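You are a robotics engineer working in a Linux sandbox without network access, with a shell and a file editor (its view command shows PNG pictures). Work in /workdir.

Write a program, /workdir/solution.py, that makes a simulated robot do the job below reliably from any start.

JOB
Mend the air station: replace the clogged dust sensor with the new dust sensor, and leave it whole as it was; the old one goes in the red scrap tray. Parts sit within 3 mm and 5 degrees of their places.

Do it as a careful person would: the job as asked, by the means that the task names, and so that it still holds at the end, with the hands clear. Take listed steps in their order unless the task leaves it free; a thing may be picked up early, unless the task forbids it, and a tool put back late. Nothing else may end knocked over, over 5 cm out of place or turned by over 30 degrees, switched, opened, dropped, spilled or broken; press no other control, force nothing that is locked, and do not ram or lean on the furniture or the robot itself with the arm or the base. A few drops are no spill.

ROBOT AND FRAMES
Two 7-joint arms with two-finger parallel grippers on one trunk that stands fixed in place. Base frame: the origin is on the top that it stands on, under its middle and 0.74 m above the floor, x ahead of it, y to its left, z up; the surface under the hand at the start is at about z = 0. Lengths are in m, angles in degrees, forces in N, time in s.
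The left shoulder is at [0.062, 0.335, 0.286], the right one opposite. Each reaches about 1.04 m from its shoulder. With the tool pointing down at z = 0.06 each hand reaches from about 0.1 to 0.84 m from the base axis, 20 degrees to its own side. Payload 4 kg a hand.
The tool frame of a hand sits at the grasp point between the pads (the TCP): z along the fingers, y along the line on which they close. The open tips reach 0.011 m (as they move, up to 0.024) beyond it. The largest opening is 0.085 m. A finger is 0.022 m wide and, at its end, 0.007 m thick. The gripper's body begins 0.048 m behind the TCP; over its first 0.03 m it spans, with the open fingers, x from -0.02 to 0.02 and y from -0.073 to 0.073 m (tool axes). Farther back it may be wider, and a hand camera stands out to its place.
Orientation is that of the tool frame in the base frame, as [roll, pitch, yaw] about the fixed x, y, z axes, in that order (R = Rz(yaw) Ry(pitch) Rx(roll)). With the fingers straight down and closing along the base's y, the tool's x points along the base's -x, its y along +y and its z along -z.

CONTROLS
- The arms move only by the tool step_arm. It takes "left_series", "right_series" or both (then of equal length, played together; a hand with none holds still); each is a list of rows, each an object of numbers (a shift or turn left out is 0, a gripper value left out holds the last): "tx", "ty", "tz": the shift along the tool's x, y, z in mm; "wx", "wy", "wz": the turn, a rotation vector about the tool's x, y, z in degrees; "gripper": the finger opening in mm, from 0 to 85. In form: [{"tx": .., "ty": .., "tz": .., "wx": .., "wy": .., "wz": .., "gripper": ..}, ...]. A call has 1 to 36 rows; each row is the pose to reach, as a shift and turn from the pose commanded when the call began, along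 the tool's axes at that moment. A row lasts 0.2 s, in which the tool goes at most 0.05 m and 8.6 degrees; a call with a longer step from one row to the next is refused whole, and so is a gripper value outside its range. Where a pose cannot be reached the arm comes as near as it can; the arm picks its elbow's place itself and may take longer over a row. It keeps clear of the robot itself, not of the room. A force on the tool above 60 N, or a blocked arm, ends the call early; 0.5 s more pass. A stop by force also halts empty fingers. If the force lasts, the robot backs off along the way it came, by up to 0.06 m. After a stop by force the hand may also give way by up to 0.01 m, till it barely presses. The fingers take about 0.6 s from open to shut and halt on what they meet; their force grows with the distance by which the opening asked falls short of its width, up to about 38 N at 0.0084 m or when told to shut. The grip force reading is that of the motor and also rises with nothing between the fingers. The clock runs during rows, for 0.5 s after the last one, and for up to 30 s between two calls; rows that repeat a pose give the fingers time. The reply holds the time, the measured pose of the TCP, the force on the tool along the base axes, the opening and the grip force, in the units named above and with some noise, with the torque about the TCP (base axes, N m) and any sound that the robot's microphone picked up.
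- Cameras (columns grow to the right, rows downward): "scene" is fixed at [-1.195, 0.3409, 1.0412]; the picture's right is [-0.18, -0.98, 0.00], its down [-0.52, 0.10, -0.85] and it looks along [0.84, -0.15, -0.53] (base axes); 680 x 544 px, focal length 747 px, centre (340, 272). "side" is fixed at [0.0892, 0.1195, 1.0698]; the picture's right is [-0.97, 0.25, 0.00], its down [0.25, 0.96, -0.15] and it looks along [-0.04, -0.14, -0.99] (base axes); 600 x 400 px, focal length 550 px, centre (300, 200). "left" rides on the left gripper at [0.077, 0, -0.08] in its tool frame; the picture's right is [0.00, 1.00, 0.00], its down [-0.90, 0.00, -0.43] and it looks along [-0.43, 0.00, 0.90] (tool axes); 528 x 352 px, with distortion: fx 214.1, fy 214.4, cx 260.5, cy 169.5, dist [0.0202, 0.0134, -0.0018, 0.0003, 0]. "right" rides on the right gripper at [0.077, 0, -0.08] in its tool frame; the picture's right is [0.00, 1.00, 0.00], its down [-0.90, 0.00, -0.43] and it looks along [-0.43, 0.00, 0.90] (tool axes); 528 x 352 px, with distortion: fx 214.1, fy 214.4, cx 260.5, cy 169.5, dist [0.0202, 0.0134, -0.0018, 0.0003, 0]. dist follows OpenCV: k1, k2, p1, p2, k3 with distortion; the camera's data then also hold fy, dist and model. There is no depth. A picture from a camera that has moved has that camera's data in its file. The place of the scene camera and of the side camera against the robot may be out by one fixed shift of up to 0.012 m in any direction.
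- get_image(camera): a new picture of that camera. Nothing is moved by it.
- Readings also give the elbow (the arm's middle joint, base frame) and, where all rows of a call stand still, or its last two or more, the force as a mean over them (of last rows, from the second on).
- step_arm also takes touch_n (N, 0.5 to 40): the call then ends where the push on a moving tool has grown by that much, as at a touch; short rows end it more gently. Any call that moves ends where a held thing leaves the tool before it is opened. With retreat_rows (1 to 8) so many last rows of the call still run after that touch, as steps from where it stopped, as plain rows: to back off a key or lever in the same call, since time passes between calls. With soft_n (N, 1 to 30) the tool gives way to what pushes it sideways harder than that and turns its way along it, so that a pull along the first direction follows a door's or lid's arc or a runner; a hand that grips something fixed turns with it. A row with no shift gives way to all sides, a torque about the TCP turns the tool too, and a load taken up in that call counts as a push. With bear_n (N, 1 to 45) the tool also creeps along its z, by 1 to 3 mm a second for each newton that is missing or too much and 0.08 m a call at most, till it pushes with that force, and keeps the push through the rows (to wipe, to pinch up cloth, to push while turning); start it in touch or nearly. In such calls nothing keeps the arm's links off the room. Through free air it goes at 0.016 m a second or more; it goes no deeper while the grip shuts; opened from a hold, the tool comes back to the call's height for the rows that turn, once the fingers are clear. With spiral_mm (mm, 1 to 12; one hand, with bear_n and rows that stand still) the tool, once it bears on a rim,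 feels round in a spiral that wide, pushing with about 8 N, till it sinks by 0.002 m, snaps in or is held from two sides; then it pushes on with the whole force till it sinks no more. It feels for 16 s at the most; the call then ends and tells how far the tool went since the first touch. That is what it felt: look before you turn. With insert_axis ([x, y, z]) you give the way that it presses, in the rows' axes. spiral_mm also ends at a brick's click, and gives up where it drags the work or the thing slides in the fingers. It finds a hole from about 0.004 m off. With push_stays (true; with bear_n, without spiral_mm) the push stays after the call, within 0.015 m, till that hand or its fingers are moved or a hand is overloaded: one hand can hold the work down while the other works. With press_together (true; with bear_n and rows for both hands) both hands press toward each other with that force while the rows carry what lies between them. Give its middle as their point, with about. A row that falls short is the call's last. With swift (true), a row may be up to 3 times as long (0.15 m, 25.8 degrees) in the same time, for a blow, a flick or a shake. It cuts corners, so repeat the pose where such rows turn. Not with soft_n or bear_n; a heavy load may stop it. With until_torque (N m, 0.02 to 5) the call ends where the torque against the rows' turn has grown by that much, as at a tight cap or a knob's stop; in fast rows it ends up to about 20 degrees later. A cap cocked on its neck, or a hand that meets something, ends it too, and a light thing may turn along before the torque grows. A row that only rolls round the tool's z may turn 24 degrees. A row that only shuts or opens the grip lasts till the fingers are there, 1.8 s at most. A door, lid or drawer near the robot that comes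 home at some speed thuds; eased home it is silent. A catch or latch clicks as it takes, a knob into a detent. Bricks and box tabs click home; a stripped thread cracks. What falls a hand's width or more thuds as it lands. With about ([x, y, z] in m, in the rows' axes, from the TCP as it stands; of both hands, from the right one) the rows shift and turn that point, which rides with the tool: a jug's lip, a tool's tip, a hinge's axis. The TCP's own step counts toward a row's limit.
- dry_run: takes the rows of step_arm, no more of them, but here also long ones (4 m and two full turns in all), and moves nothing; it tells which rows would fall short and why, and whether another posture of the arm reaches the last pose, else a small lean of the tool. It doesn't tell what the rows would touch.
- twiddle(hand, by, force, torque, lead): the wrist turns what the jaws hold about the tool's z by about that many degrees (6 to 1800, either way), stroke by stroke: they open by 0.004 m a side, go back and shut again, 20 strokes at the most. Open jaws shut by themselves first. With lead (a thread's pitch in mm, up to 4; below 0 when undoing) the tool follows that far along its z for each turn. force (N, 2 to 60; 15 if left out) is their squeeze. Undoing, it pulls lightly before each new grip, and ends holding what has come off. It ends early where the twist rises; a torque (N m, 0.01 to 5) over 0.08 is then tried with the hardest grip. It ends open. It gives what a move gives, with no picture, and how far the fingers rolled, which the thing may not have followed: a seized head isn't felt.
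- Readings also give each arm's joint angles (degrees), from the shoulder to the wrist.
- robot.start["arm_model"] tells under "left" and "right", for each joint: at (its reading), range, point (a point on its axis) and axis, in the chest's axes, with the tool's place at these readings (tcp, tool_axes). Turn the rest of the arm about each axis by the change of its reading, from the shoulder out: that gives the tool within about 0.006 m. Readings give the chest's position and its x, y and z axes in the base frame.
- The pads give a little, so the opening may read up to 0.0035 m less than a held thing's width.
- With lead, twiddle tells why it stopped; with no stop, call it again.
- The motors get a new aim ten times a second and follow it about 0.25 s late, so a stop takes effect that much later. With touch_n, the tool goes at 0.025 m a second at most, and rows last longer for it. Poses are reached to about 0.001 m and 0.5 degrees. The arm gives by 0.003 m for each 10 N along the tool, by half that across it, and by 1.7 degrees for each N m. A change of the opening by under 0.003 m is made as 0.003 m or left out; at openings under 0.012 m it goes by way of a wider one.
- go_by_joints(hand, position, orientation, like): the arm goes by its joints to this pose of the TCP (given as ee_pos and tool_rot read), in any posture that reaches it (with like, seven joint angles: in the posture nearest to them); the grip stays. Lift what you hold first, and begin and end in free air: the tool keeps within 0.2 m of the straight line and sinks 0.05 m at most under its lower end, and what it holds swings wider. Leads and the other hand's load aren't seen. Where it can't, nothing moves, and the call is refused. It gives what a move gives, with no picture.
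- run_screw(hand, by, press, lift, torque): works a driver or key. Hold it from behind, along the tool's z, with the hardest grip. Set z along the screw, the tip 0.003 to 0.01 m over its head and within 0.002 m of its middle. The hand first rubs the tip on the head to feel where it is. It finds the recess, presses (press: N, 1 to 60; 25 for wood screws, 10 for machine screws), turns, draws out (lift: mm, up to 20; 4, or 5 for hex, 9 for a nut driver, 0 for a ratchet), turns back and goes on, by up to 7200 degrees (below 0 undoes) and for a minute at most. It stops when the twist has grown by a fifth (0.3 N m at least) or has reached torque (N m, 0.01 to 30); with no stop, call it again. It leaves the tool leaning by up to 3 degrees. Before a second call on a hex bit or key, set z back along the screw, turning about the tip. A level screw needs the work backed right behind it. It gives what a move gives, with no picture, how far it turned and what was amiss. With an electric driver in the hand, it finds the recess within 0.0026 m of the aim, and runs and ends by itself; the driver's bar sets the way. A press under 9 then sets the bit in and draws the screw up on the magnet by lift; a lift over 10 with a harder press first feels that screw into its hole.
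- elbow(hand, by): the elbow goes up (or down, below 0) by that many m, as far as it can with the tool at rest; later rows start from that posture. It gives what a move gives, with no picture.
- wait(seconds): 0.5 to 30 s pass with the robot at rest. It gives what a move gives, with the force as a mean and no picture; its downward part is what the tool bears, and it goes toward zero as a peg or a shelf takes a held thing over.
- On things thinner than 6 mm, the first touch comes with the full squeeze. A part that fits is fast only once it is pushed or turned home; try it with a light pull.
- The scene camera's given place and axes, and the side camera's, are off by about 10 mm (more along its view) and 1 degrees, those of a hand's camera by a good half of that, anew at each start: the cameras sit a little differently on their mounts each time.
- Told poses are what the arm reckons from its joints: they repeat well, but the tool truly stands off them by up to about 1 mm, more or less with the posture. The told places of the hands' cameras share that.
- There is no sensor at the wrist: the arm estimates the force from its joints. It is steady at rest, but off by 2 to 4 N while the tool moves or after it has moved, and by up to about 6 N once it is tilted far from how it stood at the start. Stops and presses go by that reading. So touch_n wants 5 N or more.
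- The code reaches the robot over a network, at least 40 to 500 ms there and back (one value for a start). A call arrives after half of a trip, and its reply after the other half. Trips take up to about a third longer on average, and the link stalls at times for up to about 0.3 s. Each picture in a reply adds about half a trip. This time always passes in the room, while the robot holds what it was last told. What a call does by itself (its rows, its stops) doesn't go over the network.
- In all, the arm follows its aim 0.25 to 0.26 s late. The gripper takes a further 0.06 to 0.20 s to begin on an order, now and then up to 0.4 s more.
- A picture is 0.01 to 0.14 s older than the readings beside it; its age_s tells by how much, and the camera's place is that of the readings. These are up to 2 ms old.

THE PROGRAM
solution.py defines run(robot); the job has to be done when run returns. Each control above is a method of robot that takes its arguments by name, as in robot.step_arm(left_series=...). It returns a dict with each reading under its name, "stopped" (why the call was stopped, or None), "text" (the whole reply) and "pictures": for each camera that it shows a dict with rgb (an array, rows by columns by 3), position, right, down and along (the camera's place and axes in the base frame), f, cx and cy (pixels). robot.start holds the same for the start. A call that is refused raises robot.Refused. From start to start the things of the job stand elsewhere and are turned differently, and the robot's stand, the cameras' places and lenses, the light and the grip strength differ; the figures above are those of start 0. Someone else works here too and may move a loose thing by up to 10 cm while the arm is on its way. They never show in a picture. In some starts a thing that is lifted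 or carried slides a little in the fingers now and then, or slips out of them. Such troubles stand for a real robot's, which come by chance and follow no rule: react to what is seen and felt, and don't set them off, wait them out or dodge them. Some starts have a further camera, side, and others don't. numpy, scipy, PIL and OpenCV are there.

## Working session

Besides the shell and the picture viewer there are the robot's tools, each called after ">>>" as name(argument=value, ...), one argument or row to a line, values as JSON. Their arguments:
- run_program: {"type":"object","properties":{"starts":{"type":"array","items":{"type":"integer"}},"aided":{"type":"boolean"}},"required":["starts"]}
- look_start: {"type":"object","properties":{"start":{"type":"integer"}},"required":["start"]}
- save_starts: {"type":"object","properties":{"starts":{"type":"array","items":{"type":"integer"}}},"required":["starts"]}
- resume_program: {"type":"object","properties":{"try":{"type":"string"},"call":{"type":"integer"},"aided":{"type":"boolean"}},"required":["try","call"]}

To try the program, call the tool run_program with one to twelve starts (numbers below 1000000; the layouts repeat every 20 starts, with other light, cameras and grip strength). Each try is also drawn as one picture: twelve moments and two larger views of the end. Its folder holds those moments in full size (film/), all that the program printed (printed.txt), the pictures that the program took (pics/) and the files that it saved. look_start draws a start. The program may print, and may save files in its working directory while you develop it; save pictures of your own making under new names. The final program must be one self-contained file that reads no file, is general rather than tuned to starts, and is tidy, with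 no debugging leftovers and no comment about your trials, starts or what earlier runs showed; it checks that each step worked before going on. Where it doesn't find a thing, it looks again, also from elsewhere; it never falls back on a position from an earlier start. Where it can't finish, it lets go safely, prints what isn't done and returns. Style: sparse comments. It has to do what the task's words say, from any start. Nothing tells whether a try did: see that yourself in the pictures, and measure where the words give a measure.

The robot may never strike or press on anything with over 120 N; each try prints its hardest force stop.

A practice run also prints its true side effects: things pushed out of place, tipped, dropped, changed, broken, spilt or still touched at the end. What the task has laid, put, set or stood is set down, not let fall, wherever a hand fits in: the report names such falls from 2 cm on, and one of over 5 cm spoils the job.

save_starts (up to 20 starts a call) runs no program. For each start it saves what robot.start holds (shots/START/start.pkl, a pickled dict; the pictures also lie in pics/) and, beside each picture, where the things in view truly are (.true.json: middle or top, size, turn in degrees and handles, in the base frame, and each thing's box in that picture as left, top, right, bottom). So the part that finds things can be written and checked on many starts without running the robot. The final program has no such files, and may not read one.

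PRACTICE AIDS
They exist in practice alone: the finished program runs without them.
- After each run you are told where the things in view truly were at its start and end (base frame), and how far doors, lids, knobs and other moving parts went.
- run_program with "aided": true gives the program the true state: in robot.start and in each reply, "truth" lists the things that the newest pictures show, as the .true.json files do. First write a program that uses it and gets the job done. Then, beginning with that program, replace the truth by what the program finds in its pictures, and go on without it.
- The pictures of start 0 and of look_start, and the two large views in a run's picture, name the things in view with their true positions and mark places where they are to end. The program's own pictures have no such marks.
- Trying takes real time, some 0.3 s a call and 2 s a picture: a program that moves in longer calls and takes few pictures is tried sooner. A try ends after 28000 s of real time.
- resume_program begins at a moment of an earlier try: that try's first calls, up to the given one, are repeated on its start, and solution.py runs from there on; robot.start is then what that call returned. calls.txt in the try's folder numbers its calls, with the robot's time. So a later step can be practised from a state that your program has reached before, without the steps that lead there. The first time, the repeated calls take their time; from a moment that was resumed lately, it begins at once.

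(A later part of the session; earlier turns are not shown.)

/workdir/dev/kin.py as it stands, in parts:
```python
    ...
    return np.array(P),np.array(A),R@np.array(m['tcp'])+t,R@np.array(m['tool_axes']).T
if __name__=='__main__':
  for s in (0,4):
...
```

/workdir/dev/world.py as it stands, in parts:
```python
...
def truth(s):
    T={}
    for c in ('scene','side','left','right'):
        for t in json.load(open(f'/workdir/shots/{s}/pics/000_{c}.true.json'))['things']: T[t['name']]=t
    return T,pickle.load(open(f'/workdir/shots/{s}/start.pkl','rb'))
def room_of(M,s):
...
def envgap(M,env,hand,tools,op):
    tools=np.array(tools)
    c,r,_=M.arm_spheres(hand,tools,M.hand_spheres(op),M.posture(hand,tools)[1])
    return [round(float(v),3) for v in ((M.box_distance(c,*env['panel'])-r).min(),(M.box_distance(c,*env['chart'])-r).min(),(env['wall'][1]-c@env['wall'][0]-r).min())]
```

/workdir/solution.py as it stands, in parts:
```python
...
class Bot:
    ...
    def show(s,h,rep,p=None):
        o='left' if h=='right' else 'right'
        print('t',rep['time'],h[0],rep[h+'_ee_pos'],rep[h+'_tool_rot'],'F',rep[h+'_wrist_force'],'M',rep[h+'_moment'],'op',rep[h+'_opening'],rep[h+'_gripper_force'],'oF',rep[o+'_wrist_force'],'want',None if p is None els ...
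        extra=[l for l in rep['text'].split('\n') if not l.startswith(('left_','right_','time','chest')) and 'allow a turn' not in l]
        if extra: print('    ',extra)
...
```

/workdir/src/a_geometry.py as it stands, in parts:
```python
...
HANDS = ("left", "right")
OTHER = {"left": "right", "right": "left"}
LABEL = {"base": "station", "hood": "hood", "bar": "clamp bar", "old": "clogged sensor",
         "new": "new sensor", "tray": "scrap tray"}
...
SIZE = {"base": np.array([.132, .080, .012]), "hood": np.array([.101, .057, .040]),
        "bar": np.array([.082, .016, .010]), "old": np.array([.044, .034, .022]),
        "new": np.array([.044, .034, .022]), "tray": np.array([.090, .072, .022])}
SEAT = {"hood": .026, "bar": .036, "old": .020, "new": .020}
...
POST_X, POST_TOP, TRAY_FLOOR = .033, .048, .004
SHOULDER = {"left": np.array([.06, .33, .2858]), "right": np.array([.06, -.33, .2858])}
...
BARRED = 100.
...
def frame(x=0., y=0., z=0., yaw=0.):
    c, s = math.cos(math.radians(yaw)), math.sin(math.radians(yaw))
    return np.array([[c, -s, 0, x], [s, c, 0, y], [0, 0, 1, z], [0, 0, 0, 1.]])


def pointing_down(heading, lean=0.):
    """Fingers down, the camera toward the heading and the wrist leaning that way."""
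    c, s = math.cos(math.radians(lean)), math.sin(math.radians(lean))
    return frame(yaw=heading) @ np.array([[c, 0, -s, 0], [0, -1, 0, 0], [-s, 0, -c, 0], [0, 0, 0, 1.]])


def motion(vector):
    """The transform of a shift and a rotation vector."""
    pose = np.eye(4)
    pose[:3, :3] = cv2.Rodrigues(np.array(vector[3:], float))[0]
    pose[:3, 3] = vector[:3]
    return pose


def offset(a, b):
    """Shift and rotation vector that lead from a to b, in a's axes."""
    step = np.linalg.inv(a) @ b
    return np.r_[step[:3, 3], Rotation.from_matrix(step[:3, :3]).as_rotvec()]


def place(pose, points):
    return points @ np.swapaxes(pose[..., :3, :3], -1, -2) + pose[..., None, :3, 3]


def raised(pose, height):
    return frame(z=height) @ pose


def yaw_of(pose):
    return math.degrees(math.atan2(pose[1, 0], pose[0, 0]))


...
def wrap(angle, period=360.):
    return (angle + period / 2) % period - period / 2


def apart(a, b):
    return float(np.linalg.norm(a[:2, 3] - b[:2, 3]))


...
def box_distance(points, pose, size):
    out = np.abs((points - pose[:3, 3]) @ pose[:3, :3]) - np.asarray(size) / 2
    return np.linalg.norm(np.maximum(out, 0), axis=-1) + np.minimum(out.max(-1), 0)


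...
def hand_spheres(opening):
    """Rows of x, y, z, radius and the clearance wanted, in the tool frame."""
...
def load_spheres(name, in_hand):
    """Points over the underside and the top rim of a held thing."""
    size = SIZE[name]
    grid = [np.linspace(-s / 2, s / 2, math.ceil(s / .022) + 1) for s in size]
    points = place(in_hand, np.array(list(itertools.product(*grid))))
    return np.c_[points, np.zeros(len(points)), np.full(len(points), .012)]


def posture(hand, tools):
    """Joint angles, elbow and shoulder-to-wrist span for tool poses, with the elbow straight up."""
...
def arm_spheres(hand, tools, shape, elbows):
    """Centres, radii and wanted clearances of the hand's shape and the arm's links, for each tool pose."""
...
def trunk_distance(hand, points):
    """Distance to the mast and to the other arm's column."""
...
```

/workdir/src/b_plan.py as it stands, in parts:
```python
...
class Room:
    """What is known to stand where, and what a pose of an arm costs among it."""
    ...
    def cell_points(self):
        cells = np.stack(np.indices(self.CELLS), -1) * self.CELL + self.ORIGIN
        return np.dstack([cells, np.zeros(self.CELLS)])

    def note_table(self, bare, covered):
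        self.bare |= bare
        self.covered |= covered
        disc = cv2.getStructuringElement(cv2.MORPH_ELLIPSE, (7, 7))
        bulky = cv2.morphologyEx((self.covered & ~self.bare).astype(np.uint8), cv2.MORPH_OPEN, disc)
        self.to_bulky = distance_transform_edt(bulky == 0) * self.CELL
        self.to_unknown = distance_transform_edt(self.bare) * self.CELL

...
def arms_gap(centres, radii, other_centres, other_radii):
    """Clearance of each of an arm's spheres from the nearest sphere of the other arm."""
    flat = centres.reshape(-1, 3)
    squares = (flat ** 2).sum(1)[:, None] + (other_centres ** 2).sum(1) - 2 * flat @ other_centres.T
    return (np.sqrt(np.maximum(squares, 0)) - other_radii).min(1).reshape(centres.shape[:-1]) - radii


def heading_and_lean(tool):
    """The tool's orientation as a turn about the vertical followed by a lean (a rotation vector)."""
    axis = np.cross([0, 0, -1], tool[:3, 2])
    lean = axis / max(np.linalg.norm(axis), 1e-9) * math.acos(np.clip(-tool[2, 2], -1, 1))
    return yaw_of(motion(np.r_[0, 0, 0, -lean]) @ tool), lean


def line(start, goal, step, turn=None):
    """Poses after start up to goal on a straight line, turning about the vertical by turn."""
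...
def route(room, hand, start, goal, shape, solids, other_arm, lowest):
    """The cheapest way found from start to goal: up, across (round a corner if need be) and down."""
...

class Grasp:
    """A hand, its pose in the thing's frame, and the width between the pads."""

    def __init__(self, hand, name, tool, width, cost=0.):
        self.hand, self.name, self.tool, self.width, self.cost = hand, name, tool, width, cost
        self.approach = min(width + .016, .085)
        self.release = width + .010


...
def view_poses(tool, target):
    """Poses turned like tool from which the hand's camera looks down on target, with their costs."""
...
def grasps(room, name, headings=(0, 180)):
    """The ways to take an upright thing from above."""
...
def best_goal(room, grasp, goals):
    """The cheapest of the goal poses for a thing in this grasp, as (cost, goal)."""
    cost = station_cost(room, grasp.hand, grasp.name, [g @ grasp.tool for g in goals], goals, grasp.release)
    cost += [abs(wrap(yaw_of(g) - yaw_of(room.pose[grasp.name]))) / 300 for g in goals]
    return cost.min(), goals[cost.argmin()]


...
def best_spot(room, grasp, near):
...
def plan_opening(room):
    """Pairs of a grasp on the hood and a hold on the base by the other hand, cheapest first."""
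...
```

```bash
cd /workdir && cat > src/d_arms.py <<'E'


# ---------------------------------------------------------------- moving

class Trouble(Exception):
    """A step did not go as planned; the job takes stock and goes on from there."""


class Slipped(Trouble):
    """The held thing has left the fingers."""


class Load:
    """A thing in a hand, with its pose in the tool frame."""

    def __init__(self, grasp):
        self.hand, self.name, self.width = grasp.hand, grasp.name, grasp.width
        self.pose = np.linalg.inv(grasp.tool)

    def grasp(self):
        return Grasp(self.hand, self.name, np.linalg.inv(self.pose), self.width)


class Arms:
    def __init__(self, robot, room):
        self.robot, self.room, self.readings = robot, room, dict(robot.start)
        self.load = None
        self.heard = ""

    def call(self, control, **arguments):
        try:
            reply = getattr(self.robot, control)(**arguments)
        except self.robot.Refused as refusal:
            raise Trouble(f"{control} was refused: {refusal}") from refusal
        self.readings.update({key: value for key, value in reply.items() if key.startswith(HANDS)})
        self.heard += str(reply.get("heard") or "")
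        return reply

    def tool(self, hand):
        pose = frame(*self.readings[hand + "_ee_pos"])
        pose[:3, :3] = Rotation.from_euler("xyz", self.readings[hand + "_tool_rot"], degrees=True).as_matrix()
        return pose

    def opening(self, hand):
        return float(np.clip(self.readings[hand + "_opening"], 0, .085))

    def lift_force(self, hand):
        return self.readings[hand + "_wrist_force"][2]

    def holds(self, hand):
        return self.load is not None and self.load.hand == hand

    def shape(self, hand):
        shape = hand_spheres(self.opening(hand))
        return np.r_[shape, load_spheres(self.load.name, self.load.pose)] if self.holds(hand) else shape

    def spheres(self, hand):
        elbow = np.array([self.readings[hand + "_elbow"]])
        centres, radii, _ = arm_spheres(hand, self.tool(hand)[None], self.shape(hand), elbow)
        return centres[0], radii

    def solids(self, *without):
        return self.room.solids(without + ((self.load.name,) if self.load else ()))

    def fingers(self, hand, opening):
        self.call("step_arm", **{hand + "_series": [{"gripper": 1000 * opening}]})

    def follow(self, hand, poses, **guard):
        """Play the poses as rows; tell whether a stop cut them short."""
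        while poses:
            start, rows = self.tool(hand), []
            for pose in poses[:36]:
                step = offset(start, pose)
                if np.linalg.norm(step[3:]) > 2.6:
                    break
                values = np.r_[1000 * step[:3], np.degrees(step[3:])]
                rows.append(dict(zip(("tx", "ty", "tz", "wx", "wy", "wz"), values.tolist())))
            stopped = self.call("step_arm", **{hand + "_series": rows}, **guard)["stopped"]
            if self.holds(hand):
                self.room.pose[self.load.name] = self.tool(hand) @ self.load.pose
                if self.opening(hand) < self.load.width - .005:
                    raise Slipped(f"the {LABEL[self.load.name]} left the fingers")
            if stopped:
                return True
            poses = poses[len(rows):]
        return False

    def straight(self, hand, goal, step=.012):
        """A free move that has to arrive."""
        for _ in range(2):
            stopped = self.follow(hand, line(self.tool(hand), goal, step))
            if not stopped or abs(self.lift_force(hand)) > 15:
                break
        self.check_arrival(hand, goal)

    def check_arrival(self, hand, goal):
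        miss = offset(goal, self.tool(hand))
        if np.linalg.norm(miss[:3]) > .005 or np.linalg.norm(miss[3:]) > .05:
            raise Trouble(f"the {hand} hand did not get where it was sent")

    def rise(self, hand, height, step=.01):
        self.straight(hand, raised(self.tool(hand), height), step)

    def feel(self, hand, goal, step, force=7):
        """Move until the hand touches something; tell whether it did."""
        return self.follow(hand, line(self.tool(hand), goal, step), touch_n=force)

    def go(self, hand, goal, lowest=.10, without=()):
        """Travel to goal, clear of the things, the trunk and the other arm."""
        if self.holds(hand):
            lowest = self.tool(hand)[2, 3] - self.room.pose[self.load.name][2, 3] + SIZE[self.load.name][2] / 2 + .035
        for clearance in (.03, .08, .16):
            self.make_room(hand, line(self.tool(hand), goal, .04), clearance)
            legs = route(self.room, hand, self.tool(hand), goal, self.shape(hand), self.solids(*without),
                         self.spheres(OTHER[hand]), lowest)
            if legs:
                break
        else:
            raise Trouble(f"no free way for the {hand} hand")
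        if self.follow(hand, [pose for leg in legs for pose in leg + leg[-1:]]):
            raise Trouble(f"the {hand} hand was stopped on its way")
        self.settle_elbow(hand, goal)
        self.check_arrival(hand, goal)

    def settle_elbow(self, hand, goal):
        joints, elbows, _ = posture(hand, goal[None])
        astray = np.linalg.norm(elbows[0] - self.readings[hand + "_elbow"]) > .09
        if (astray or apart(goal, self.tool(hand)) > .005) and not self.holds(hand) and goal[2, 3] > .09:
            self.call("go_by_joints", hand=hand, position=goal[:3, 3].tolist(), like=joints[0].tolist(),
                      orientation=Rotation.from_matrix(goal[:3, :3]).as_euler("xyz", degrees=True).tolist())

    def make_room(self, hand, poses, clearance):
        """Park the other arm if it stands within clearance of this hand's poses."""
        idle, poses = OTHER[hand], np.array(poses)
        centres, radii, _ = arm_spheres(hand, poses, hand_spheres(.085), posture(hand, poses)[1])
        swept = centres[:, radii > .015].reshape(-1, 3), np.tile(radii[radii > .015], len(poses))
        now = arms_gap(*self.spheres(idle), *swept).min()
        if now > clearance or self.holds(idle):
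            return
        spots = np.array([frame(*(SHOULDER[idle][:2] + radius * bearing), z)
                          @ pointing_down(math.degrees(math.atan2(bearing[1], bearing[0])) + turn)
                          for bearing in self.room.BEARINGS for radius in (.2, .25, .3) for z in (.24, .34)
                          for turn in (-50, 0, 50)])
        shape, busy = self.shape(idle), self.spheres(hand)
        cost = self.room.cost(idle, spots, shape, [], busy)
        spots, cost = spots[cost < BARRED], cost[cost < BARRED]
        centres, radii, _ = arm_spheres(idle, spots, shape, posture(idle, spots)[1])
        gap = arms_gap(centres[:, radii > .015], radii[radii > .015], *swept).min(1)
        cost += 12 * np.clip(1 - gap / .16, 0, None) ** 2 + 2 * np.linalg.norm(spots[:, :3, 3] - self.tool(idle)[:3, 3], axis=1)
        for i in [i for i in np.argsort(cost) if gap[i] > now + .01][:5]:
            legs = route(self.room, idle, self.tool(idle), spots[i], shape, self.solids(), busy, .14)
            if legs:
                if self.follow(idle, [pose for leg in legs for pose in leg + leg[-1:]]):
                    raise Trouble(f"the {idle} hand was stopped on its way")
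                self.settle_elbow(idle, spots[i])
                return
E
cat > src/e_job.py <<'E'


# ---------------------------------------------------------------- the job

class Job:
    def __init__(self, robot):
        self.room = Room([robot.start[hand + key] for hand in HANDS for key in ("_ee_pos", "_elbow")])
        self.room.visited = [np.array([.25, 0.])]
        self.arms = Arms(robot, self.room)
        self.eyes = Eyes(self.arms, self.room)
        self.calibrated = set()
        self.latched = True
        self.openings_tried = 0

    # -- looking

    def watch_from(self, hand, tools, target, without=()):
        """Take the hand to the handiest pose, turned like one of tools, that shows target."""
        views, effort = (np.concatenate(part) for part in zip(*(view_poses(tool, target) for tool in tools)))
        cost = effort + self.room.cost(hand, views, self.arms.shape(hand), self.arms.solids(*without))
        if cost.min() > BARRED:
            return False
        self.arms.go(hand, views[cost.argmin()])
        return True

    def overlook(self, hand, target, height, turns=(-30, 0, 30), leans=(0, -12, -24)):
        toward = target[:2] - SHOULDER[hand][:2]
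        heading = math.degrees(math.atan2(toward[1], toward[0]))
        tools = [frame(z=height) @ pointing_down(heading + turn, lean) for turn in turns for lean in leans]
        return self.watch_from(hand, tools, target)

    def survey(self):
        for hand in HANDS:
            if self.overlook(hand, np.array([.25, 0, 0]), .24, leans=(-12,)):
                self.eyes.scan(hand)
        for name in ("base", "new", "tray"):
            if name not in self.room.pose:
                self.search(name)
        self.room.visited = [self.room.pose[name][:2, 3] for name in ("base", "new", "tray")]

    def calibrate(self, hand):
        """Learn where the hand's camera sits from views of the station from several sides."""
        if hand in self.calibrated:
            return
        for turns, height in (((-95, -75, -55), .08), ((-10, 10), .17), ((95, 75, 55), .08)):
            if self.overlook(hand, self.room.pose["base"][:3, 3], height, turns, (0, -12, 12)):
                self.see(hand, "base")
        self.calibrated.add(hand)

    def see(self, hand, name):
        """Measure a thing afresh; tell whether it is about where it was thought to be."""
        before = self.room.pose[name]
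        if not self.eyes.measure(hand, name):
            raise Lost(name)
        after = self.room.pose[name]
        return apart(before, after) < .012 and abs(wrap(yaw_of(after) - yaw_of(before))) < 8

    # -- taking and putting

    def goals(self, name, destination):
        anchor = self.room.pose[destination]
        if destination == "tray":
            return [anchor @ frame(z=TRAY_FLOOR + (SIZE[name][2] - SIZE["tray"][2]) / 2, yaw=yaw) for yaw in range(0, 360, 30)]
        return [anchor @ frame(z=SEAT[name], yaw=yaw) for yaw in ((0, 180) if name == "new" else (0,))]

    def plan_goal(self, grasp, destination):
        if destination is None:
            return best_spot(self.room, grasp, self.room.pose["base"])
        return best_goal(self.room, grasp, self.goals(grasp.name, destination))

    def plan_transfer(self, name, destination):
        best = (BARRED, None)
        for grasp in grasps(self.room, name):
            if grasp.cost + .5 > best[0]:
                break
            cost = grasp.cost + self.plan_goal(grasp, destination)[0] + .5 * (grasp.hand not in self.calibrated)
            best = min(best, (cost, grasp), key=lambda option: option[0])
        return best[1]

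    def reach(self, grasp):
        """Look at the thing and come down round it; tell whether it was still where the grasp was planned."""
        arms, room, hand, name = self.arms, self.room, grasp.hand, grasp.name
        anchor = self.eyes.carrier(name)
        self.calibrate(hand)
        arms.fingers(hand, grasp.approach)
        if self.watch_from(hand, [room.pose[name] @ grasp.tool], room.pose[name][:3, 3]) and not self.see(hand, anchor):
            return False
        arms.go(hand, raised(room.pose[name] @ grasp.tool, .045), 0)
        if not self.see(hand, anchor):
            return False
        target = room.pose[name] @ grasp.tool
        arms.straight(hand, raised(target, .034))
        if arms.feel(hand, target, .003) and arms.tool(hand)[2, 3] > target[2, 3] + .003:
            raise Trouble(f"the fingers met something above the {LABEL[name]}")
        return True

    def close_on(self, grasp):
        self.arms.fingers(grasp.hand, 0)
        if abs(self.arms.opening(grasp.hand) - grasp.width + .001) > .004:
            self.arms.fingers(grasp.hand, grasp.approach)
            raise Trouble(f"the fingers did not close on the {LABEL[grasp.name]}")

    def lift_out(self, grasp):
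        arms, hand, name = self.arms, grasp.hand, grasp.name
        from_station = self.eyes.carrier(name) == "base"
        self.eyes.detach(name)
        arms.load = Load(grasp)
        bottom = (arms.tool(hand) @ arms.load.pose)[2, 3] - SIZE[name][2] / 2
        arms.rise(hand, .008, .002)
        arms.rise(hand, (POST_TOP + .014 if from_station else .037) - bottom - .008, .008)

    def transfer(self, name, destination):
        """Take a thing to the base, to the tray or (None) to a free spot on the table."""
        grasp = self.plan_transfer(name, destination)
        if grasp is None:
            raise Trouble(f"no way to take the {LABEL[name]}")
        if self.reach(grasp):
            self.close_on(grasp)
            self.lift_out(grasp)
            self.put(destination)

    def put(self, destination):
        arms, load = self.arms, self.arms.load
        hand, name = load.hand, load.name
        for _ in range(4):
            cost, goal = self.plan_goal(load.grasp(), destination)
            if cost > BARRED:
                raise Trouble(f"no way to put the {LABEL[name]} down")
            local = goal if destination is None else np.linalg.inv(self.room.pose[destination]) @ goal
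            if self.hover(goal, local, destination):
                break
        else:
            raise Trouble(f"found no steady place for the {LABEL[name]}")
        self.lower(local, destination)
        if name == "hood" and destination == "base":
            self.push_home(hand)
        arms.load = None
        arms.fingers(hand, load.grasp().release)
        self.eyes.attach(name, destination, self.aim_at(local, destination))
        arms.rise(hand, .045)

    def aim_at(self, local, destination):
        return local if destination is None else self.room.pose[destination] @ local

    def tool_for(self, local, destination):
        return self.aim_at(local, destination) @ np.linalg.inv(self.arms.load.pose)

    def hover(self, goal, local, destination):
        """Carry the load over its goal; tell whether the goal is still good."""
        arms, hand = self.arms, self.arms.load.hand
        clear = POST_TOP + .014 if destination == "base" else .037
        rise = clear - goal[2, 3] + SIZE[arms.load.name][2] / 2
        if self.watch_from(hand, [raised(self.tool_for(local, destination), rise - .05)], goal[:3, 3]):
            if not (self.see(hand, destination) if destination else self.eyes.is_bare(hand, goal)):
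                return False
        arms.go(hand, raised(self.tool_for(local, destination), rise))
        return destination is None or self.see(hand, destination)

    def lower(self, local, destination):
        """Set the load down until it bears, trying a little to each side if it lands on a rim."""
        arms, hand, name = self.arms, self.arms.load.hand, self.arms.load.name
        rim = {"hood": .003, "bar": .011, "new": .006}[name] if destination == "base" else 0
        allowed = {"hood": .0022, "bar": .003, "new": .003}[name] if destination == "base" else .012
        for dx, dy in ((0, 0), (1, 0), (-1, 0), (0, 1), (0, -1), (1, 1), (-1, -1), (1, -1), (-1, 1), (2, 0), (-2, 0)):
            target = self.tool_for(local @ frame(.0009 * dx, .0009 * dy), destination)
            if arms.tool(hand)[2, 3] > target[2, 3] + rim + .011:
                arms.feel(hand, raised(target, rim + .008), .003)
            if arms.tool(hand)[2, 3] < target[2, 3] + rim + .011:
                arms.feel(hand, raised(target, -.008), .001)
            high = arms.tool(hand)[2, 3] - target[2, 3]
            log("lower", name, dx, dy, "high", round(high, 4), np.round(1000 * offset(target, arms.tool(hand))[:3], 1), arms.lift_force(hand))
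            if high < allowed:
                return
            arms.straight(hand, raised(target, max(high, rim) + .006), .002)
        raise Trouble(f"the {LABEL[name]} would not go into its place")

    def push_home(self, hand):
        arms = self.arms
        arms.heard = ""
        for _ in range(3):
            arms.follow(hand, line(arms.tool(hand), raised(arms.tool(hand), -.005), .001))
            log("push", arms.tool(hand)[2, 3], arms.lift_force(hand), arms.heard)
            if "snap" in arms.heard:
                self.latched = True
                break
        arms.follow(hand, line(arms.tool(hand), raised(arms.tool(hand), arms.lift_force(hand) / 3500), .002))

    # -- the hood

    def open_station(self):
        """Hold the base down with one hand and pull the hood off with the other."""
        arms, room = self.arms, self.room
        plans = plan_opening(room)
        if not plans:
            raise Trouble("no way to get both hands to the station")
        _, grasp, (press, opening, _) = plans[0]
        log("open", plans[0][0], grasp.hand, opening, plans[0][2][2])
        puller, holder = grasp.hand, OTHER[grasp.hand]
        grasp.approach = grasp.width + .012
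        if not self.reach(grasp):
            return
        self.close_on(grasp)
        arms.load = Load(grasp)
        arms.fingers(holder, opening)
        target = room.pose["base"] @ press
        self.approach_hold(holder, target)
        arms.heard = ""
        start = arms.tool(puller)
        for _ in range(3):
            arms.follow(puller, line(arms.tool(puller), raised(arms.tool(puller), .005), .001))
            log("pull", arms.tool(puller)[2, 3] - start[2, 3], arms.lift_force(puller), arms.lift_force(holder), arms.heard)
            if "pop" in arms.heard:
                break
        self.eyes.debug("pulled")
        if "pop" not in arms.heard:
            raise Trouble("the hood did not come off")
        self.latched = False
        arms.rise(holder, .06)
        arms.make_room(puller, [arms.tool(puller), raised(arms.tool(puller), .1)], .16)
        self.lift_out(grasp)
        self.put(None)

    def approach_hold(self, holder, target):
        arms = self.arms
        tilt = target[:3, 2] * [1, 1, 0]
        ready = frame(*(-.05 * tilt)[:2], .05) @ target
        load, arms.load = arms.load, arms.load
        legs = route(self.room, holder, arms.tool(holder), ready, arms.shape(holder), self.room.solids(),
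                     arms.spheres(OTHER[holder]), .10)
        if not legs:
            raise Trouble("no free way for the holding hand")
        arms.follow(holder, [pose for leg in legs for pose in leg + leg[-1:]])
        arms.check_arrival(holder, ready)
        arms.straight(holder, raised(target, .03))
        arms.feel(holder, raised(target, .006), .003)
        touched = arms.feel(holder, raised(target, -.006), .001)
        log("hold", touched, arms.tool(holder)[2, 3] - target[2, 3], arms.lift_force(holder))
        if not touched or abs(arms.tool(holder)[2, 3] - target[2, 3]) > .004:
            raise Trouble("the holding hand missed the base's ledge")
        arms.follow(holder, line(arms.tool(holder), raised(arms.tool(holder), -.006), .002))
        log("held", arms.readings[holder + "_wrist_force"])

    def run(self):
        self.survey()
        for step in (lambda: self.open_station(), lambda: self.transfer("bar", None), lambda: self.transfer("old", "tray"),
                     lambda: self.transfer("new", "base"), lambda: self.transfer("bar", "base"), lambda: self.transfer("hood", "base")):
            step()
E
cat > src/x_truth.py <<'E'


import pickle, time, traceback
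def log(*a): print(*a)
TN={'air station base':'base','air station hood':'hood','clamp bar':'bar','clogged dust sensor':'old','new dust sensor':'new','scrap tray':'tray'}
class Lost(Trouble): pass
class Eyes:
    def __init__(s,arms,room):
        s.arms,s.room=arms,room; s.on={'hood':'base','bar':'base','old':'base'}; s.n=0; s.truth={}
        s.local={n:frame(z=SEAT[n]) for n in s.on}
        s.note(arms.robot.start)
        T=s.raw; sw=np.array(T['orange power switch']['centre']); ax=T['orange power switch']['axis']
        yaw=45 if abs(ax[1])>.3 else 90
        u=np.array([np.cos(np.radians(yaw)),np.sin(np.radians(yaw)),0]); n=np.array([u[1],-u[0],0])
        P=room.cell_points(); P[...,2]=.01
        cov=(box_distance(P,frame(*(sw+u*.09)[:2],.045,yaw),(.56,.11,.09))<0)|(P@n>sw@n+.264)
        leads=box_distance(P,frame(*(sw+u*.1-n*.15)[:2],.01,yaw),(.56,.17,.02))<0
        room.note_table(~cov&~leads,cov)
    raw={}
    def note(s,rep):
        for t in rep.get('truth') or []:
            s.raw[t['name']]=t
            if t['name'] in TN:
                p=frame(*t['centre'],t['yaw'])
                if TN[t['name']]=='base': p[2,3]-=.018
                s.truth[TN[t['name']]]=p
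    def shot(s,hand,tag):
        rep=s.arms.call('get_image',camera=hand); s.note(rep); s.n+=1
        L=s.arms.load
        pickle.dump(dict(pic=rep['pictures'][hand],hand=hand,tag=tag,readings={k:v for k,v in s.arms.readings.items() if k!='pictures'},truth=rep.get('truth'),pose=dict(s.room.pose),on=dict(s.on),
            load=L and (L.hand,L.name,L.width,L.pose)),open('p%02d.pkl'%s.n,'wb'))
        q=posture(hand,s.arms.tool(hand)[None])[0][0]
        log('shot',s.n,hand,tag,'t',rep.get('time'),'dq',np.round(np.array(s.arms.readings[hand+'_joint angles'])-q).astype(int),'q7',round(q[6]))
    def debug(s,tag): s.arms.call('get_image',camera='scene')
    def carrier(s,n): return s.on.get(n) if s.on.get(n)=='base' else n
    def detach(s,n): s.on.pop(n,None)
    def attach(s,n,d,pose):
        s.room.pose[n]=pose
        if d: s.on[n]=d; s.local[n]=np.linalg.inv(s.room.pose[d])@pose
    def set(s,n):
        s.room.pose[n]=s.truth[n]
        for c,p in s.on.items():
            if p==n: s.room.pose[c]=s.truth[n]@s.local[c]
    def scan(s,hand):
        s.shot(hand,'scan')
        for n in ('base','new','tray'):
            if n in s.truth: s.set(n)
    def inhand(s,hand):
        L=s.arms.load
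        if L and L.name in s.truth:
            m=np.linalg.inv(s.arms.tool(hand))@s.truth[L.name]; d=m[:3,3]-L.pose[:3,3]
            if np.abs(d).max()>.0015: log('  inhand moved',np.round(d*1000,1)); L.pose[[0,2],3]=m[[0,2],3]
    def measure(s,hand,n):
        s.shot(hand,n); s.set(n); s.inhand(hand); return True
    def is_bare(s,hand,goal):
        s.shot(hand,'bare'); s.inhand(hand); return True
def run(robot):
    try: Job(robot).run()
    except Exception: traceback.print_exc(file=__import__('sys').stdout)
E
cat src/a_geometry.py src/b_plan.py src/d_arms.py src/e_job.py src/x_truth.py > solution.py && python -c "import solution"
```

```text
(no output)
```

>>> run_program(
  starts=[2],
  aided=true,
)

```text
start 2: the program ran to its end; ended at 56 s after 25 calls; force stops 0; side effects: as hood is still touched; picture: runs/014_start2/film.png
truly, at the start (base frame, m): air station base middle [0.255, 0.097, 0.024], turned -137.0 degrees; new dust sensor middle [0.156, -0.061, 0.011], turned -62.0 degrees; air station hood middle [0.255, 0.097, 0.032], turned -137.0 degrees; red scrap tray top [0.303, -0.037, 0.004], turned -135.0 degrees; orange power switch middle [0.576, 0.242, 0.089], slid to 0.0 (shut 0.0, open 0.016); yellow plug middle [0.582, 0.429, 0.006], turned 135.0 degrees; red plug middle [0.55, 0.462, 0.006], turned 135.0 degrees; yellow plug middle [0.613, 0.398, 0.006], turned 135.0 degrees; blue plug middle [0.511, 0.358, 0.006], turned -45.0 degrees; red plug middle [0.519, 0.493, 0.006], turned 135.0 degrees; green plug middle [0.478, 0.391, 0.006], turned -45.0 degrees; blue plug middle [0.542, 0.327, 0.006], turned -45.0 degrees; green plug middle [0.447, 0.422, 0.006], turned -45.0 degrees; scrap tray middle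 [0.303, -0.037, 0.011], turned -135.0 degrees; blue patch lead middle [0.437, 0.253, 0.003]; green patch lead middle [0.374, 0.317, 0.003]
truly, at the end (base frame, m): air station base middle [0.255, 0.097, 0.024], turned -137.0 degrees; new dust sensor middle [0.156, -0.061, 0.011], turned -62.0 degrees; air station hood middle [0.255, 0.097, 0.032], turned -137.0 degrees; red scrap tray top [0.303, -0.037, 0.004], turned -135.0 degrees; scrap tray middle [0.303, -0.037, 0.011], turned -135.0 degrees; blue patch lead middle [0.437, 0.253, 0.003]; green patch lead middle [0.374, 0.317, 0.003]; green plug middle [0.447, 0.422, 0.006], turned -45.0 degrees; green plug middle [0.478, 0.391, 0.006], turned -45.0 degrees; blue plug middle [0.511, 0.358, 0.006], turned -45.0 degrees; orange power switch middle [0.576, 0.242, 0.089], slid to 0.0 (shut 0.0, open 0.016); blue plug middle [0.542, 0.327, 0.006], turned -45.0 degrees; red plug middle [0.519, 0.493, 0.006], turned 135.0 degrees; red plug middle [0.55, 0.462, 0.006], turned 135.0 degrees; yellow plug middle [0.582, 0.429, 0.006], turned 135.0 degrees; yellow plug middle [0.613, 0.398, 0.006], turned 135.0 degrees
truly, parts that move: orange power switch slides from 0 (shut) to 16 (open) mm: 0 at the start, 0 to 0 on the way, 0 at the end
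shot 1 left scan t None dq [-2  0 -2  0  0  0  1] q7 58
shot 2 right scan t None dq [-58  -3 -46  -1 -11  -1  16] q7 -58
open 2.398046280991735 right 0.068 [0.052 0.   ]
shot 3 right base t None dq [0 0 0 0 0 0 0] q7 -82
shot 4 right base t None dq [-13   1 -16   0   6   0  -6] q7 -12
shot 5 right base t None dq [-2  0 -2  0  2  0 -1] q7 82
shot 6 right base t None dq [ 11   1  18   1 -11   2  11] q7 -16
shot 7 right base t None dq [  9   1  18   1 -12   2  10] q7 -15
Traceback (most recent call last):
  File "solution.py", line 917, in run
    try: Job(robot).run()
         ~~~~~~~~~~~~~~^^
  File "solution.py", line 859, in run
    step()
    ~~~~^^
  File "solution.py", line 857, in <lambda>
    for step in (lambda: self.open_station(), lambda: self.transfer("bar", None), lambda: self.transfer("old", "tray"),
                         ~~~~~~~~~~~~~~~~~^^
  File "solution.py", line 818, in open_station
    self.approach_hold(holder, target)
    ~~~~~~~~~~~~~~~~~~^^^^^^^^^^^^^^^^
  File "solution.py", line 843, in approach_hold
    raise Trouble("no free way for the holding hand")
<run_path>.Trouble: no free way for the holding hand
```

```bash
cd /workdir && cat > dev/mock.py <<'E'
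import sys,time; sys.path.insert(0,'/workdir/dev')
from world import *
from scipy.spatial.transform import Rotation as Rot
class Mock:
    class Refused(Exception): pass
    def __init__(s,M,layout,seed=None):
        s.M=M; r,s.env,d=room_of(M,layout); s.room=r; s.P=dict(r.pose)
        if seed is not None:
            g=np.random.default_rng(seed)
            for _ in range(500):
                Q={n:M.frame(*g.uniform(-.05,.05,2))@s.P[n]@M.frame(yaw=g.uniform(-180,180) if n!='base' else g.uniform(-25,25)) for n in ('base','new','tray')}
                ok=True
                for n,p in Q.items():
                    pts=M.place(p,M.load_spheres(n,np.eye(4))[:,:3])
                    ok&=M.trunk_distance('left',pts).min()>.025 and M.trunk_distance('right',pts).min()>.025 and M.box_distance(pts,*s.env['panel']).min()>.03 and p[0,3]>.05
                    for m,q in Q.items():
                        if m!=n: ok&=M.box_distance(pts,q,M.SIZE[m]).min()>.025
                if ok: s.P.update(Q); break
        for n in ('hood','bar','old'): s.P[n]=s.P['base']@M.frame(z=M.SEAT[n])
        s.T={}; s.w={h:.085 for h in M.HANDS}; s.held=None; s.t=0; s.gap=np.ones(3); s.calls=0; s.popped=False; s.self=1
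        for h in M.HANDS:
            s.T[h]=M.frame(*d[h+'_ee_pos']); s.T[h][:3,:3]=Rot.from_euler('xyz',d[h+'_tool_rot'],degrees=True).as_matrix()
        s.start=s.reply(); s.top=0
        for h in M.HANDS: s.start[h+'_elbow']=d[h+'_elbow']
    def reply(s,stopped=None,heard=None,f=0):
        M=s.M; r=dict(stopped=stopped,heard=heard,time=s.t); s.calls+=1
        for h in M.HANDS:
            q,e,_=M.posture(h,s.T[h][None])
            r.update({h+'_ee_pos':s.T[h][:3,3].tolist(),h+'_tool_rot':Rot.from_matrix(s.T[h][:3,:3]).as_euler('xyz',degrees=True).tolist(),h+'_opening':s.w[h],h+'_elbow':e[0].tolist(),h+'_joint angles':q[0].tolist(),h+'_wrist_force':[0,0,f]})
        return r
    def go_by_joints(s,hand,position,orientation,like): return s.reply()
    def wait(s,seconds): return s.reply()
    def step_arm(s,touch_n=None,**kw):
        M=s.M; h=[k for k in kw if k.endswith('_series')][0][:-7]; rows=kw[h+'_series']; T0=s.T[h]; assert 1<=len(rows)<=36
        heard=None; s.t+=.5
        for r in rows:
            T=T0@M.motion(np.r_[[r.get(k,0)/1000 for k in('tx','ty','tz')],np.radians([r.get(k,0) for k in('wx','wy','wz')])])
            d=M.offset(s.T[h],T); s.t+=.2
            if np.linalg.norm(d[:3])>.05 or np.linalg.norm(d[3:])>np.radians(8.6): raise s.Refused('step %s'%d)
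            if 'gripper' in r:
                g=r['gripper']/1000
                if s.held and s.held[0]==h and g>s.w[h]: s.held=None
                if g<.005 and T[2,3]<.09 and not s.held:
                    c=[(np.linalg.norm(s.P[n][:3,3]-(T@[0,0,.015,1])[:3])-(.02 if n=='hood' else 0),n) for n in ('hood','bar','old','new')]
                    if min(c)[0]<.03:
                        n=min(c)[1]; s.held=(h,n,np.linalg.inv(T)@s.P[n]); g=float(np.abs(s.held[2][1,:3])@M.SIZE[n])
                s.w[h]=g
            if s.held and s.held[0]==h:
                n=s.held[1]; p=T@s.held[2]; floor=M.SIZE[n][2]/2
                if M.apart(p,s.P['base'])<.01: floor=M.SEAT[n]+.006
                if M.apart(p,s.P['tray'])<.03: floor+=.004
                if n=='hood' and not s.popped and p[2,3]>floor+.003: s.popped=True; heard='pop'
                if p[2,3]<floor-1e-4:
                    s.T[h]=M.raised(T,floor-p[2,3]); s.P[n]=s.T[h]@s.held[2]
                    if touch_n: return s.reply('touch',f=7)
                    if n=='hood': heard='snap'
                    continue
                s.P[n]=p; s.top=max(s.top,p[2,3]-M.SIZE[n][2]/2)
            else:
                tips=M.place(T,M.hand_spheres(s.w[h])[[0,1,2,3,23,24,25,26],:3]); low=tips[:,2].min()
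                if M.apart(T,s.P['base'])<.1 and low<.012 and M.box_distance(tips,s.P['base'],M.SIZE['base']).min()<0:
                    s.T[h]=M.raised(T,.012-low)
                    if touch_n: return s.reply('touch',f=7)
                    continue
            s.T[h]=T
            if s.t>4: s.gap=np.minimum(s.gap,envgap(M,s.env,h,[T],s.w[h]))
        return s.reply(heard=heard)
EYES='''
def log(*a):
    if VERB: print(*a)
VERB=False
class Eyes:
    def __init__(s,arms,room):
        s.arms,s.room=arms,room; s.on={'hood':'base','bar':'base','old':'base'}; s.n=0; s.R=arms.robot
        s.local={n:frame(z=SEAT[n]) for n in s.on}
        room.note_table(s.R.room.bare,s.R.room.covered)
    def debug(s,tag): pass
    def carrier(s,n): return s.on.get(n) if s.on.get(n)=='base' else n
    def detach(s,n): s.on.pop(n,None)
    def attach(s,n,d,pose):
        s.room.pose[n]=pose
        if d: s.on[n]=d; s.local[n]=np.linalg.inv(s.room.pose[d])@pose
    def set(s,n):
        s.room.pose[n]=s.R.P[n]
        for c,p in s.on.items():
            if p==n: s.room.pose[c]=s.R.P[n]@s.local[c]
    def scan(s,hand):
        s.n+=1
        for n in ('base','new','tray'): s.set(n)
    def measure(s,hand,n): s.n+=1; s.set(n); return True
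    def is_bare(s,hand,goal): s.n+=1; return True
class Lost(Trouble): pass
'''
if __name__=='__main__':
    import traceback
    M=load('a_geometry.py','b_plan.py','d_arms.py','e_job.py'); exec(EYES,M.__dict__)
    args=[a for a in sys.argv[1:] if a!='-v']; M.VERB='-v' in sys.argv
    for a in args:
        L,*seed=a.split(':'); R=Mock(M,int(L),int(seed[0]) if seed else None); t=time.time(); err=''
        J=M.Job(R)
        try: J.run()
        except M.Trouble as e:
            err=str(e)+' @'+'/'.join(f.name for f in traceback.extract_tb(e.__traceback__)[2:])
        print(a,'cpu %.0f'%(time.time()-t),'t %.0f'%R.t,'calls',R.calls,'pics',J.eyes.n,'env',R.gap,'top %.3f'%R.top,err,flush=True)
E
python dev/mock.py -v 2; wc -l src/*
```

```text
open 2.398046280991735 right 0.068 [0.052 0.   ]
hold True 0.0 7
held [0, 0, 0]
pull 0.005000000000000025 0 0 pop
lower hood 0 0 high 0.0 [-0. -0.  0.] 7
lower bar 0 0 high 0.0 [0. 0. 0.] 7
lower old 0 0 high 0.0 [0. 0. 0.] 7
lower new 0 0 high 0.0 [ 0. -0.  0.] 7
lower bar 0 0 high 0.0 [ 0. -0.  0.] 7
lower hood 0 0 high 0.0 [ 0. -0. -0.] 7
push 0.04792028450518126 0 snap
2 cpu 7 t 215 calls 107 pics 27 env [0.052 0.1   0.063] top 0.062 
  192 src/a_geometry.py
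  264 src/b_plan.py
  156 src/d_arms.py
  247 src/e_job.py
   59 src/x_truth.py
  918 total
```

```bash
cd /workdir && cat runs/014_start2/calls.txt | cut -c1-150 | tail -12; python - <<'E'
import sys; sys.path.insert(0,'dev')
from world import *
M=load('a_geometry.py','b_plan.py','d_arms.py','e_job.py')
for i in range(1,8):
    d=pickle.load(open(f'runs/014_start2/p{i:02d}.pkl','rb')); r=d['readings']
    print(i,r['left_ee_pos'],r['left_tool_rot'],r['left_joint angles'],'|',r['right_ee_pos'],r['right_tool_rot'],r['right_joint angles'],r['right_elbow'])
E
```

```text
14 39.4 s step_arm
15 41.5 s go_by_joints
16 41.6 s get_image
17 42.6 s step_arm
18 47.6 s step_arm
19 47.7 s get_image
20 49.1 s step_arm
21 49.2 s get_image
22 50.1 s step_arm
23 53.0 s step_arm
24 54.7 s step_arm
25 55.7 s step_arm
1 [0.2512, 0.1261, 0.2899] [-180.0, -11.8, -89.7] [33.9, -7.8, -1.8, 118.3, -11.0, 62.9, 58.4] | [0.4471, -0.1077, 0.281] [-180.0, 0.0, 180.0] [8.8, 23.3, -30.9, 85.6, 12.2, 74.5, 139.1] [0.2229, -0.3108, 0.6741]
2 [0.2331, 0.2301, 0.2401] [-179.9, 0.0, 19.9] [17.2, -10.3, -10.3, 128.6, -2.0, 61.6, -46.3] | [0.1408, -0.0635, 0.2899] [-179.8, -11.9, 30.1] [25.5, -11.6, -46.5, 117.5, -0.7, 61.5, -41.5] [-0.017, -0.3749, 0.6971]
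3 [0.2531, 0.3821, 0.2394] [179.9, -0.2, -35.1] [15.7, -12.6, 25.4, 129.8, 5.8, 61.6, 41.5] | [0.2153, 0.1197, 0.13] [179.9, 12.0, -29.3] [62.9, 33.3, -0.2, 97.4, -15.6, 50.0, -82.3] [0.1701, -0.1269, 0.638]
4 [0.2532, 0.382, 0.2394] [179.9, -0.3, -35.1] [15.7, -12.6, 25.4, 129.8, 5.8, 61.6, 41.5] | [0.2169, 0.0409, 0.2203] [179.9, -0.3, 55.3] [54.5, 18.9, -16.5, 101.6, 6.3, 60.1, -18.0] [0.1431, -0.224, 0.685]
5 [0.2532, 0.382, 0.2394] [179.9, -0.2, -35.1] [15.7, -12.5, 25.4, 129.8, 5.8, 61.6, 41.5] | [0.2981, 0.0819, 0.1306] [180.0, 12.1, 160.2] [66.2, 33.2, -2.3, 97.4, 17.4, 50.2, 80.9] [0.1581, -0.121, 0.6379]
6 [0.2531, 0.3821, 0.2394] [179.9, -0.3, -35.1] [15.7, -12.6, 25.4, 129.8, 5.8, 61.6, 41.5] | [0.2165, 0.0612, 0.1002] [-180.0, 19.9, 43.0] [74.3, 42.8, 18.5, 89.6, -18.7, 70.1, -5.6] [0.1429, -0.0552, 0.5931]
7 [0.2532, 0.3821, 0.2394] [179.9, -0.3, -35.1] [15.7, -12.6, 25.4, 129.8, 5.8, 61.6, 41.5] | [0.2585, 0.0998, 0.0952] [180.0, 20.0, 43.1] [70.7, 49.0, 18.2, 76.9, -18.6, 76.5, -5.5] [0.1711, -0.0312, 0.5601]
```

View /workdir/runs/014_start2/film.png

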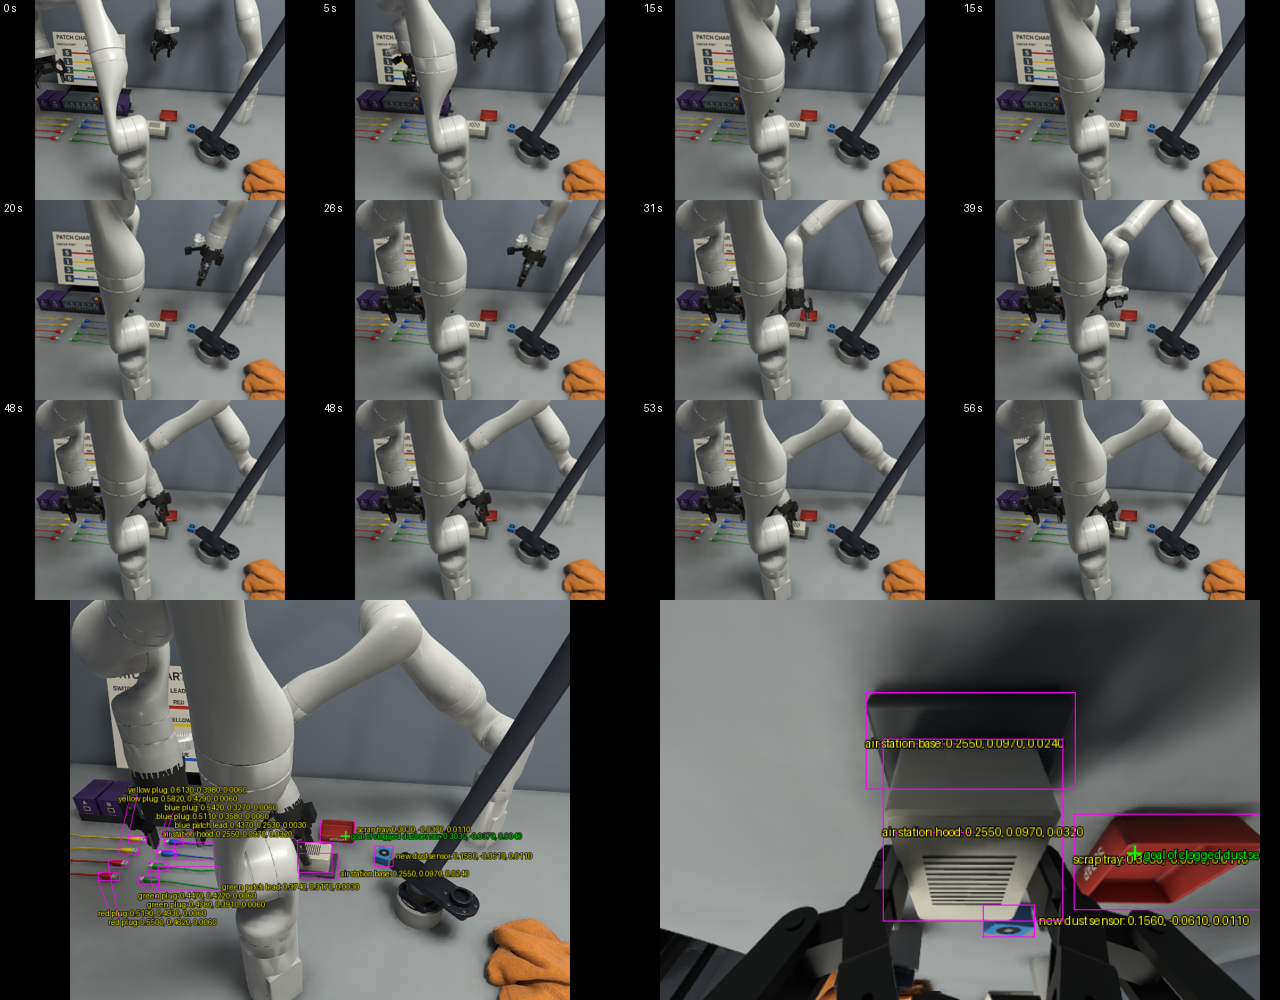

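```bash
cd /workdir && python - <<'E'
s=open('src/b_plan.py').read()
a=s.index('def heading_and_lean'); b=s.index('class Grasp:')
new='''def state_of(tool, hand=None):
    """Place, heading and lean of a tool; for a hand, the heading is the one its wrist is wound to."""
    axis = np.cross([0, 0, -1], tool[:3, 2])
    lean = axis / max(np.linalg.norm(axis), 1e-9) * math.acos(np.clip(-tool[2, 2], -1, 1))
    heading = yaw_of(motion(np.r_[0, 0, 0, -lean]) @ tool)
    if hand:
        out = tool[:3, 3] - WRIST * tool[:3, 2] - SHOULDER[hand]
        swing = math.degrees(math.atan2(out[1], out[0]))
        heading = swing + wrap(heading - swing)
    return np.r_[tool[:3, 3], math.radians(heading), lean[:2]]


def tools_of(states):
    zero = np.zeros(len(states))
    turn = Rotation.from_rotvec(np.c_[states[:, 4:], zero]) * Rotation.from_rotvec(np.c_[zero, zero, states[:, 3]])
    tools = np.tile(np.eye(4), (len(states), 1, 1))
    tools[:, :3, :3] = turn.as_matrix() * [1, -1, -1]
    tools[:, :3, 3] = states[:, :3]
    return tools


def between(a, b, step):
    """Tool poses after state a up to state b."""
    angle = math.degrees(abs(b[3] - a[3]) + np.linalg.norm(b[4:] - a[4:]))
    count = max(1, math.ceil(max(np.linalg.norm(b[:3] - a[:3]) / step, angle / 7)))
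    return list(tools_of(a + np.arange(1, count + 1)[:, None] / count * (b - a)))


def line(start, goal, step):
    a, b = state_of(start), state_of(goal)
    b[3] = a[3] + wrap(b[3] - a[3], 2 * math.pi)
    return between(a, b, step)


def route(room, hand, start, goal, shape, solids, other_arm, lowest):
    """Rows for the cheapest way found from start to goal, or None."""
    def legs(states):
        return [between(p, q, .02) for p, q in zip(states, states[1:]) if np.abs(q - p).max() > 1e-6]

    def worst(*states):
        return room.cost(hand, sum(legs(states), [start]), shape, solids, other_arm).max()

    def length(*states):
        return sum(np.linalg.norm((q - p) * [5, 5, 8, .2, .3, .3]) for p, q in zip(states, states[1:]))

    def up_to(state, height):
        return np.r_[state[:2], max(state[2], height), state[3:]]

    a, b = state_of(start, hand), state_of(goal, hand)
    ends = room.cost(hand, [start, goal], shape, solids, other_arm).max()
    ways = [[a, up_to(a, lowest + rise), up_to(b, lowest + rise), b] for rise in (0, .015, .03, .05, .08, .12)]
    scored = [(max(worst(*way), ends) + length(*way), way) for way in ways]
    first, last = up_to(a, lowest), up_to(b, lowest)
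    if min(score for score, _ in scored) > ends + length(*ways[0]) + 1.5:
        dice = np.random.default_rng(0)
        vias = first + dice.uniform(-.1, 1.1, (900, 6)) * (last - first)
        vias += dice.normal(size=(900, 6)) * [.1, .1, .06, .5, .2, .2] * dice.uniform(.2, 1.3, (900, 1))
        vias[:, 2] = lowest + np.abs(vias[:, 2] - lowest)
        cost = room.cost(hand, tools_of(vias), shape, solids, other_arm)
        rank = np.maximum(cost, ends) + [length(first, via, last) for via in vias]
        vias = [vias[i] for i in np.argsort(rank)[:160] if cost[i] < ends + 10]
        halves = []
        for via in vias:
            if ends + length(a, first, via, last, b) > min(score for score, _ in scored) - .5:
                continue
            halves.append((worst(a, first, via), worst(via, last, b), via))
            way = [a, first, via, last, b]
            scored.append((max(ends, *halves[-1][:2]) + length(*way), way))
        if min(score for score, _ in scored) > ends + 15:
            pairs = [(max(p[0], q[1]) + length(first, p[2], q[2], last), p[2], q[2]) for p in halves for q in halves
                     if max(p[0], q[1]) < ends + 10]
            for score, p, q in sorted(pairs, key=lambda pair: pair[0])[:200]:
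                scored.append((max(score, worst(p, q) + length(first, p, q, last)), [a, first, p, q, last, b]))
    score, way = min(scored, key=lambda entry: entry[0])
    if score > max(BARRED, ends + 10):
        return None
    return [pose for leg in legs(way) for pose in leg + leg[-1:]] or [goal]


'''
open('src/b_plan.py','w').write(s[:a]+new+s[b:])
for f in ('src/d_arms.py','src/e_job.py'):
    s=open(f).read()
    s=s.replace("[pose for leg in legs for pose in leg + leg[-1:]]","way").replace("legs = route(","way = route(").replace("if legs:","if way:").replace("if not legs:","if not way:")
    open(f,'w').write(s)
E
(python dev/mock.py 0 1 2 3 4 5 6 7 8 9 > /tmp/o1 2>&1 &  python dev/mock.py 10 11 12 13 14 15 16 17 18 19 > /tmp/o2 2>&1; wait; cat /tmp/o1 /tmp/o2)
```

```text
0 cpu 10 t 123 calls 60 pics 15 env [0.034 0.121 0.066] top 0.127 no way to take the new sensor @<lambda>/transfer
1 cpu 10 t 252 calls 112 pics 30 env [0.061 0.191 0.012] top 0.155 
2 cpu 9 t 214 calls 107 pics 27 env [0.052 0.1   0.063] top 0.062 
3 cpu 5 t 37 calls 15 pics 7 env [0.088 0.249 0.186] top 0.012 no free way for the holding hand @<lambda>/open_station/approach_hold
4 cpu 8 t 225 calls 108 pics 30 env [0.016 0.118 0.135] top 0.062 
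5 cpu 6 t 203 calls 107 pics 27 env [0.016 0.089 0.014] top 0.062 
6 cpu 38 t 198 calls 105 pics 27 env [0.054 0.153 0.156] top 0.062 
7 cpu 7 t 219 calls 109 pics 27 env [0.048 0.122 0.101] top 0.062 
8 cpu 11 t 224 calls 109 pics 30 env [0.035 0.142 0.201] top 0.062 
9 cpu 5 t 237 calls 112 pics 30 env [ 0.022  0.116 -0.004] top 0.112 
10 cpu 7 t 197 calls 104 pics 27 env [0.006 0.078 0.103] top 0.062 
11 cpu 5 t 194 calls 103 pics 27 env [0.013 0.183 0.206] top 0.062 
12 cpu 6 t 215 calls 109 pics 30 env [0.018 0.145 0.062] top 0.155 
13 cpu 8 t 228 calls 110 pics 30 env [0.003 0.16  0.192] top 0.082 
14 cpu 7 t 226 calls 110 pics 30 env [0.043 0.153 0.14 ] top 0.065 
15 cpu 6 t 198 calls 105 pics 27 env [0.032 0.137 0.132] top 0.062 
16 cpu 12 t 198 calls 104 pics 27 env [0.004 0.122 0.146] top 0.065 
17 cpu 13 t 199 calls 105 pics 27 env [0.03  0.133 0.132] top 0.065 
18 cpu 8 t 120 calls 60 pics 15 env [0.024 0.137 0.132] top 0.062 no way to take the new sensor @<lambda>/transfer
19 cpu 7 t 196 calls 104 pics 27 env [0.018 0.146 0.132] top 0.062 
```

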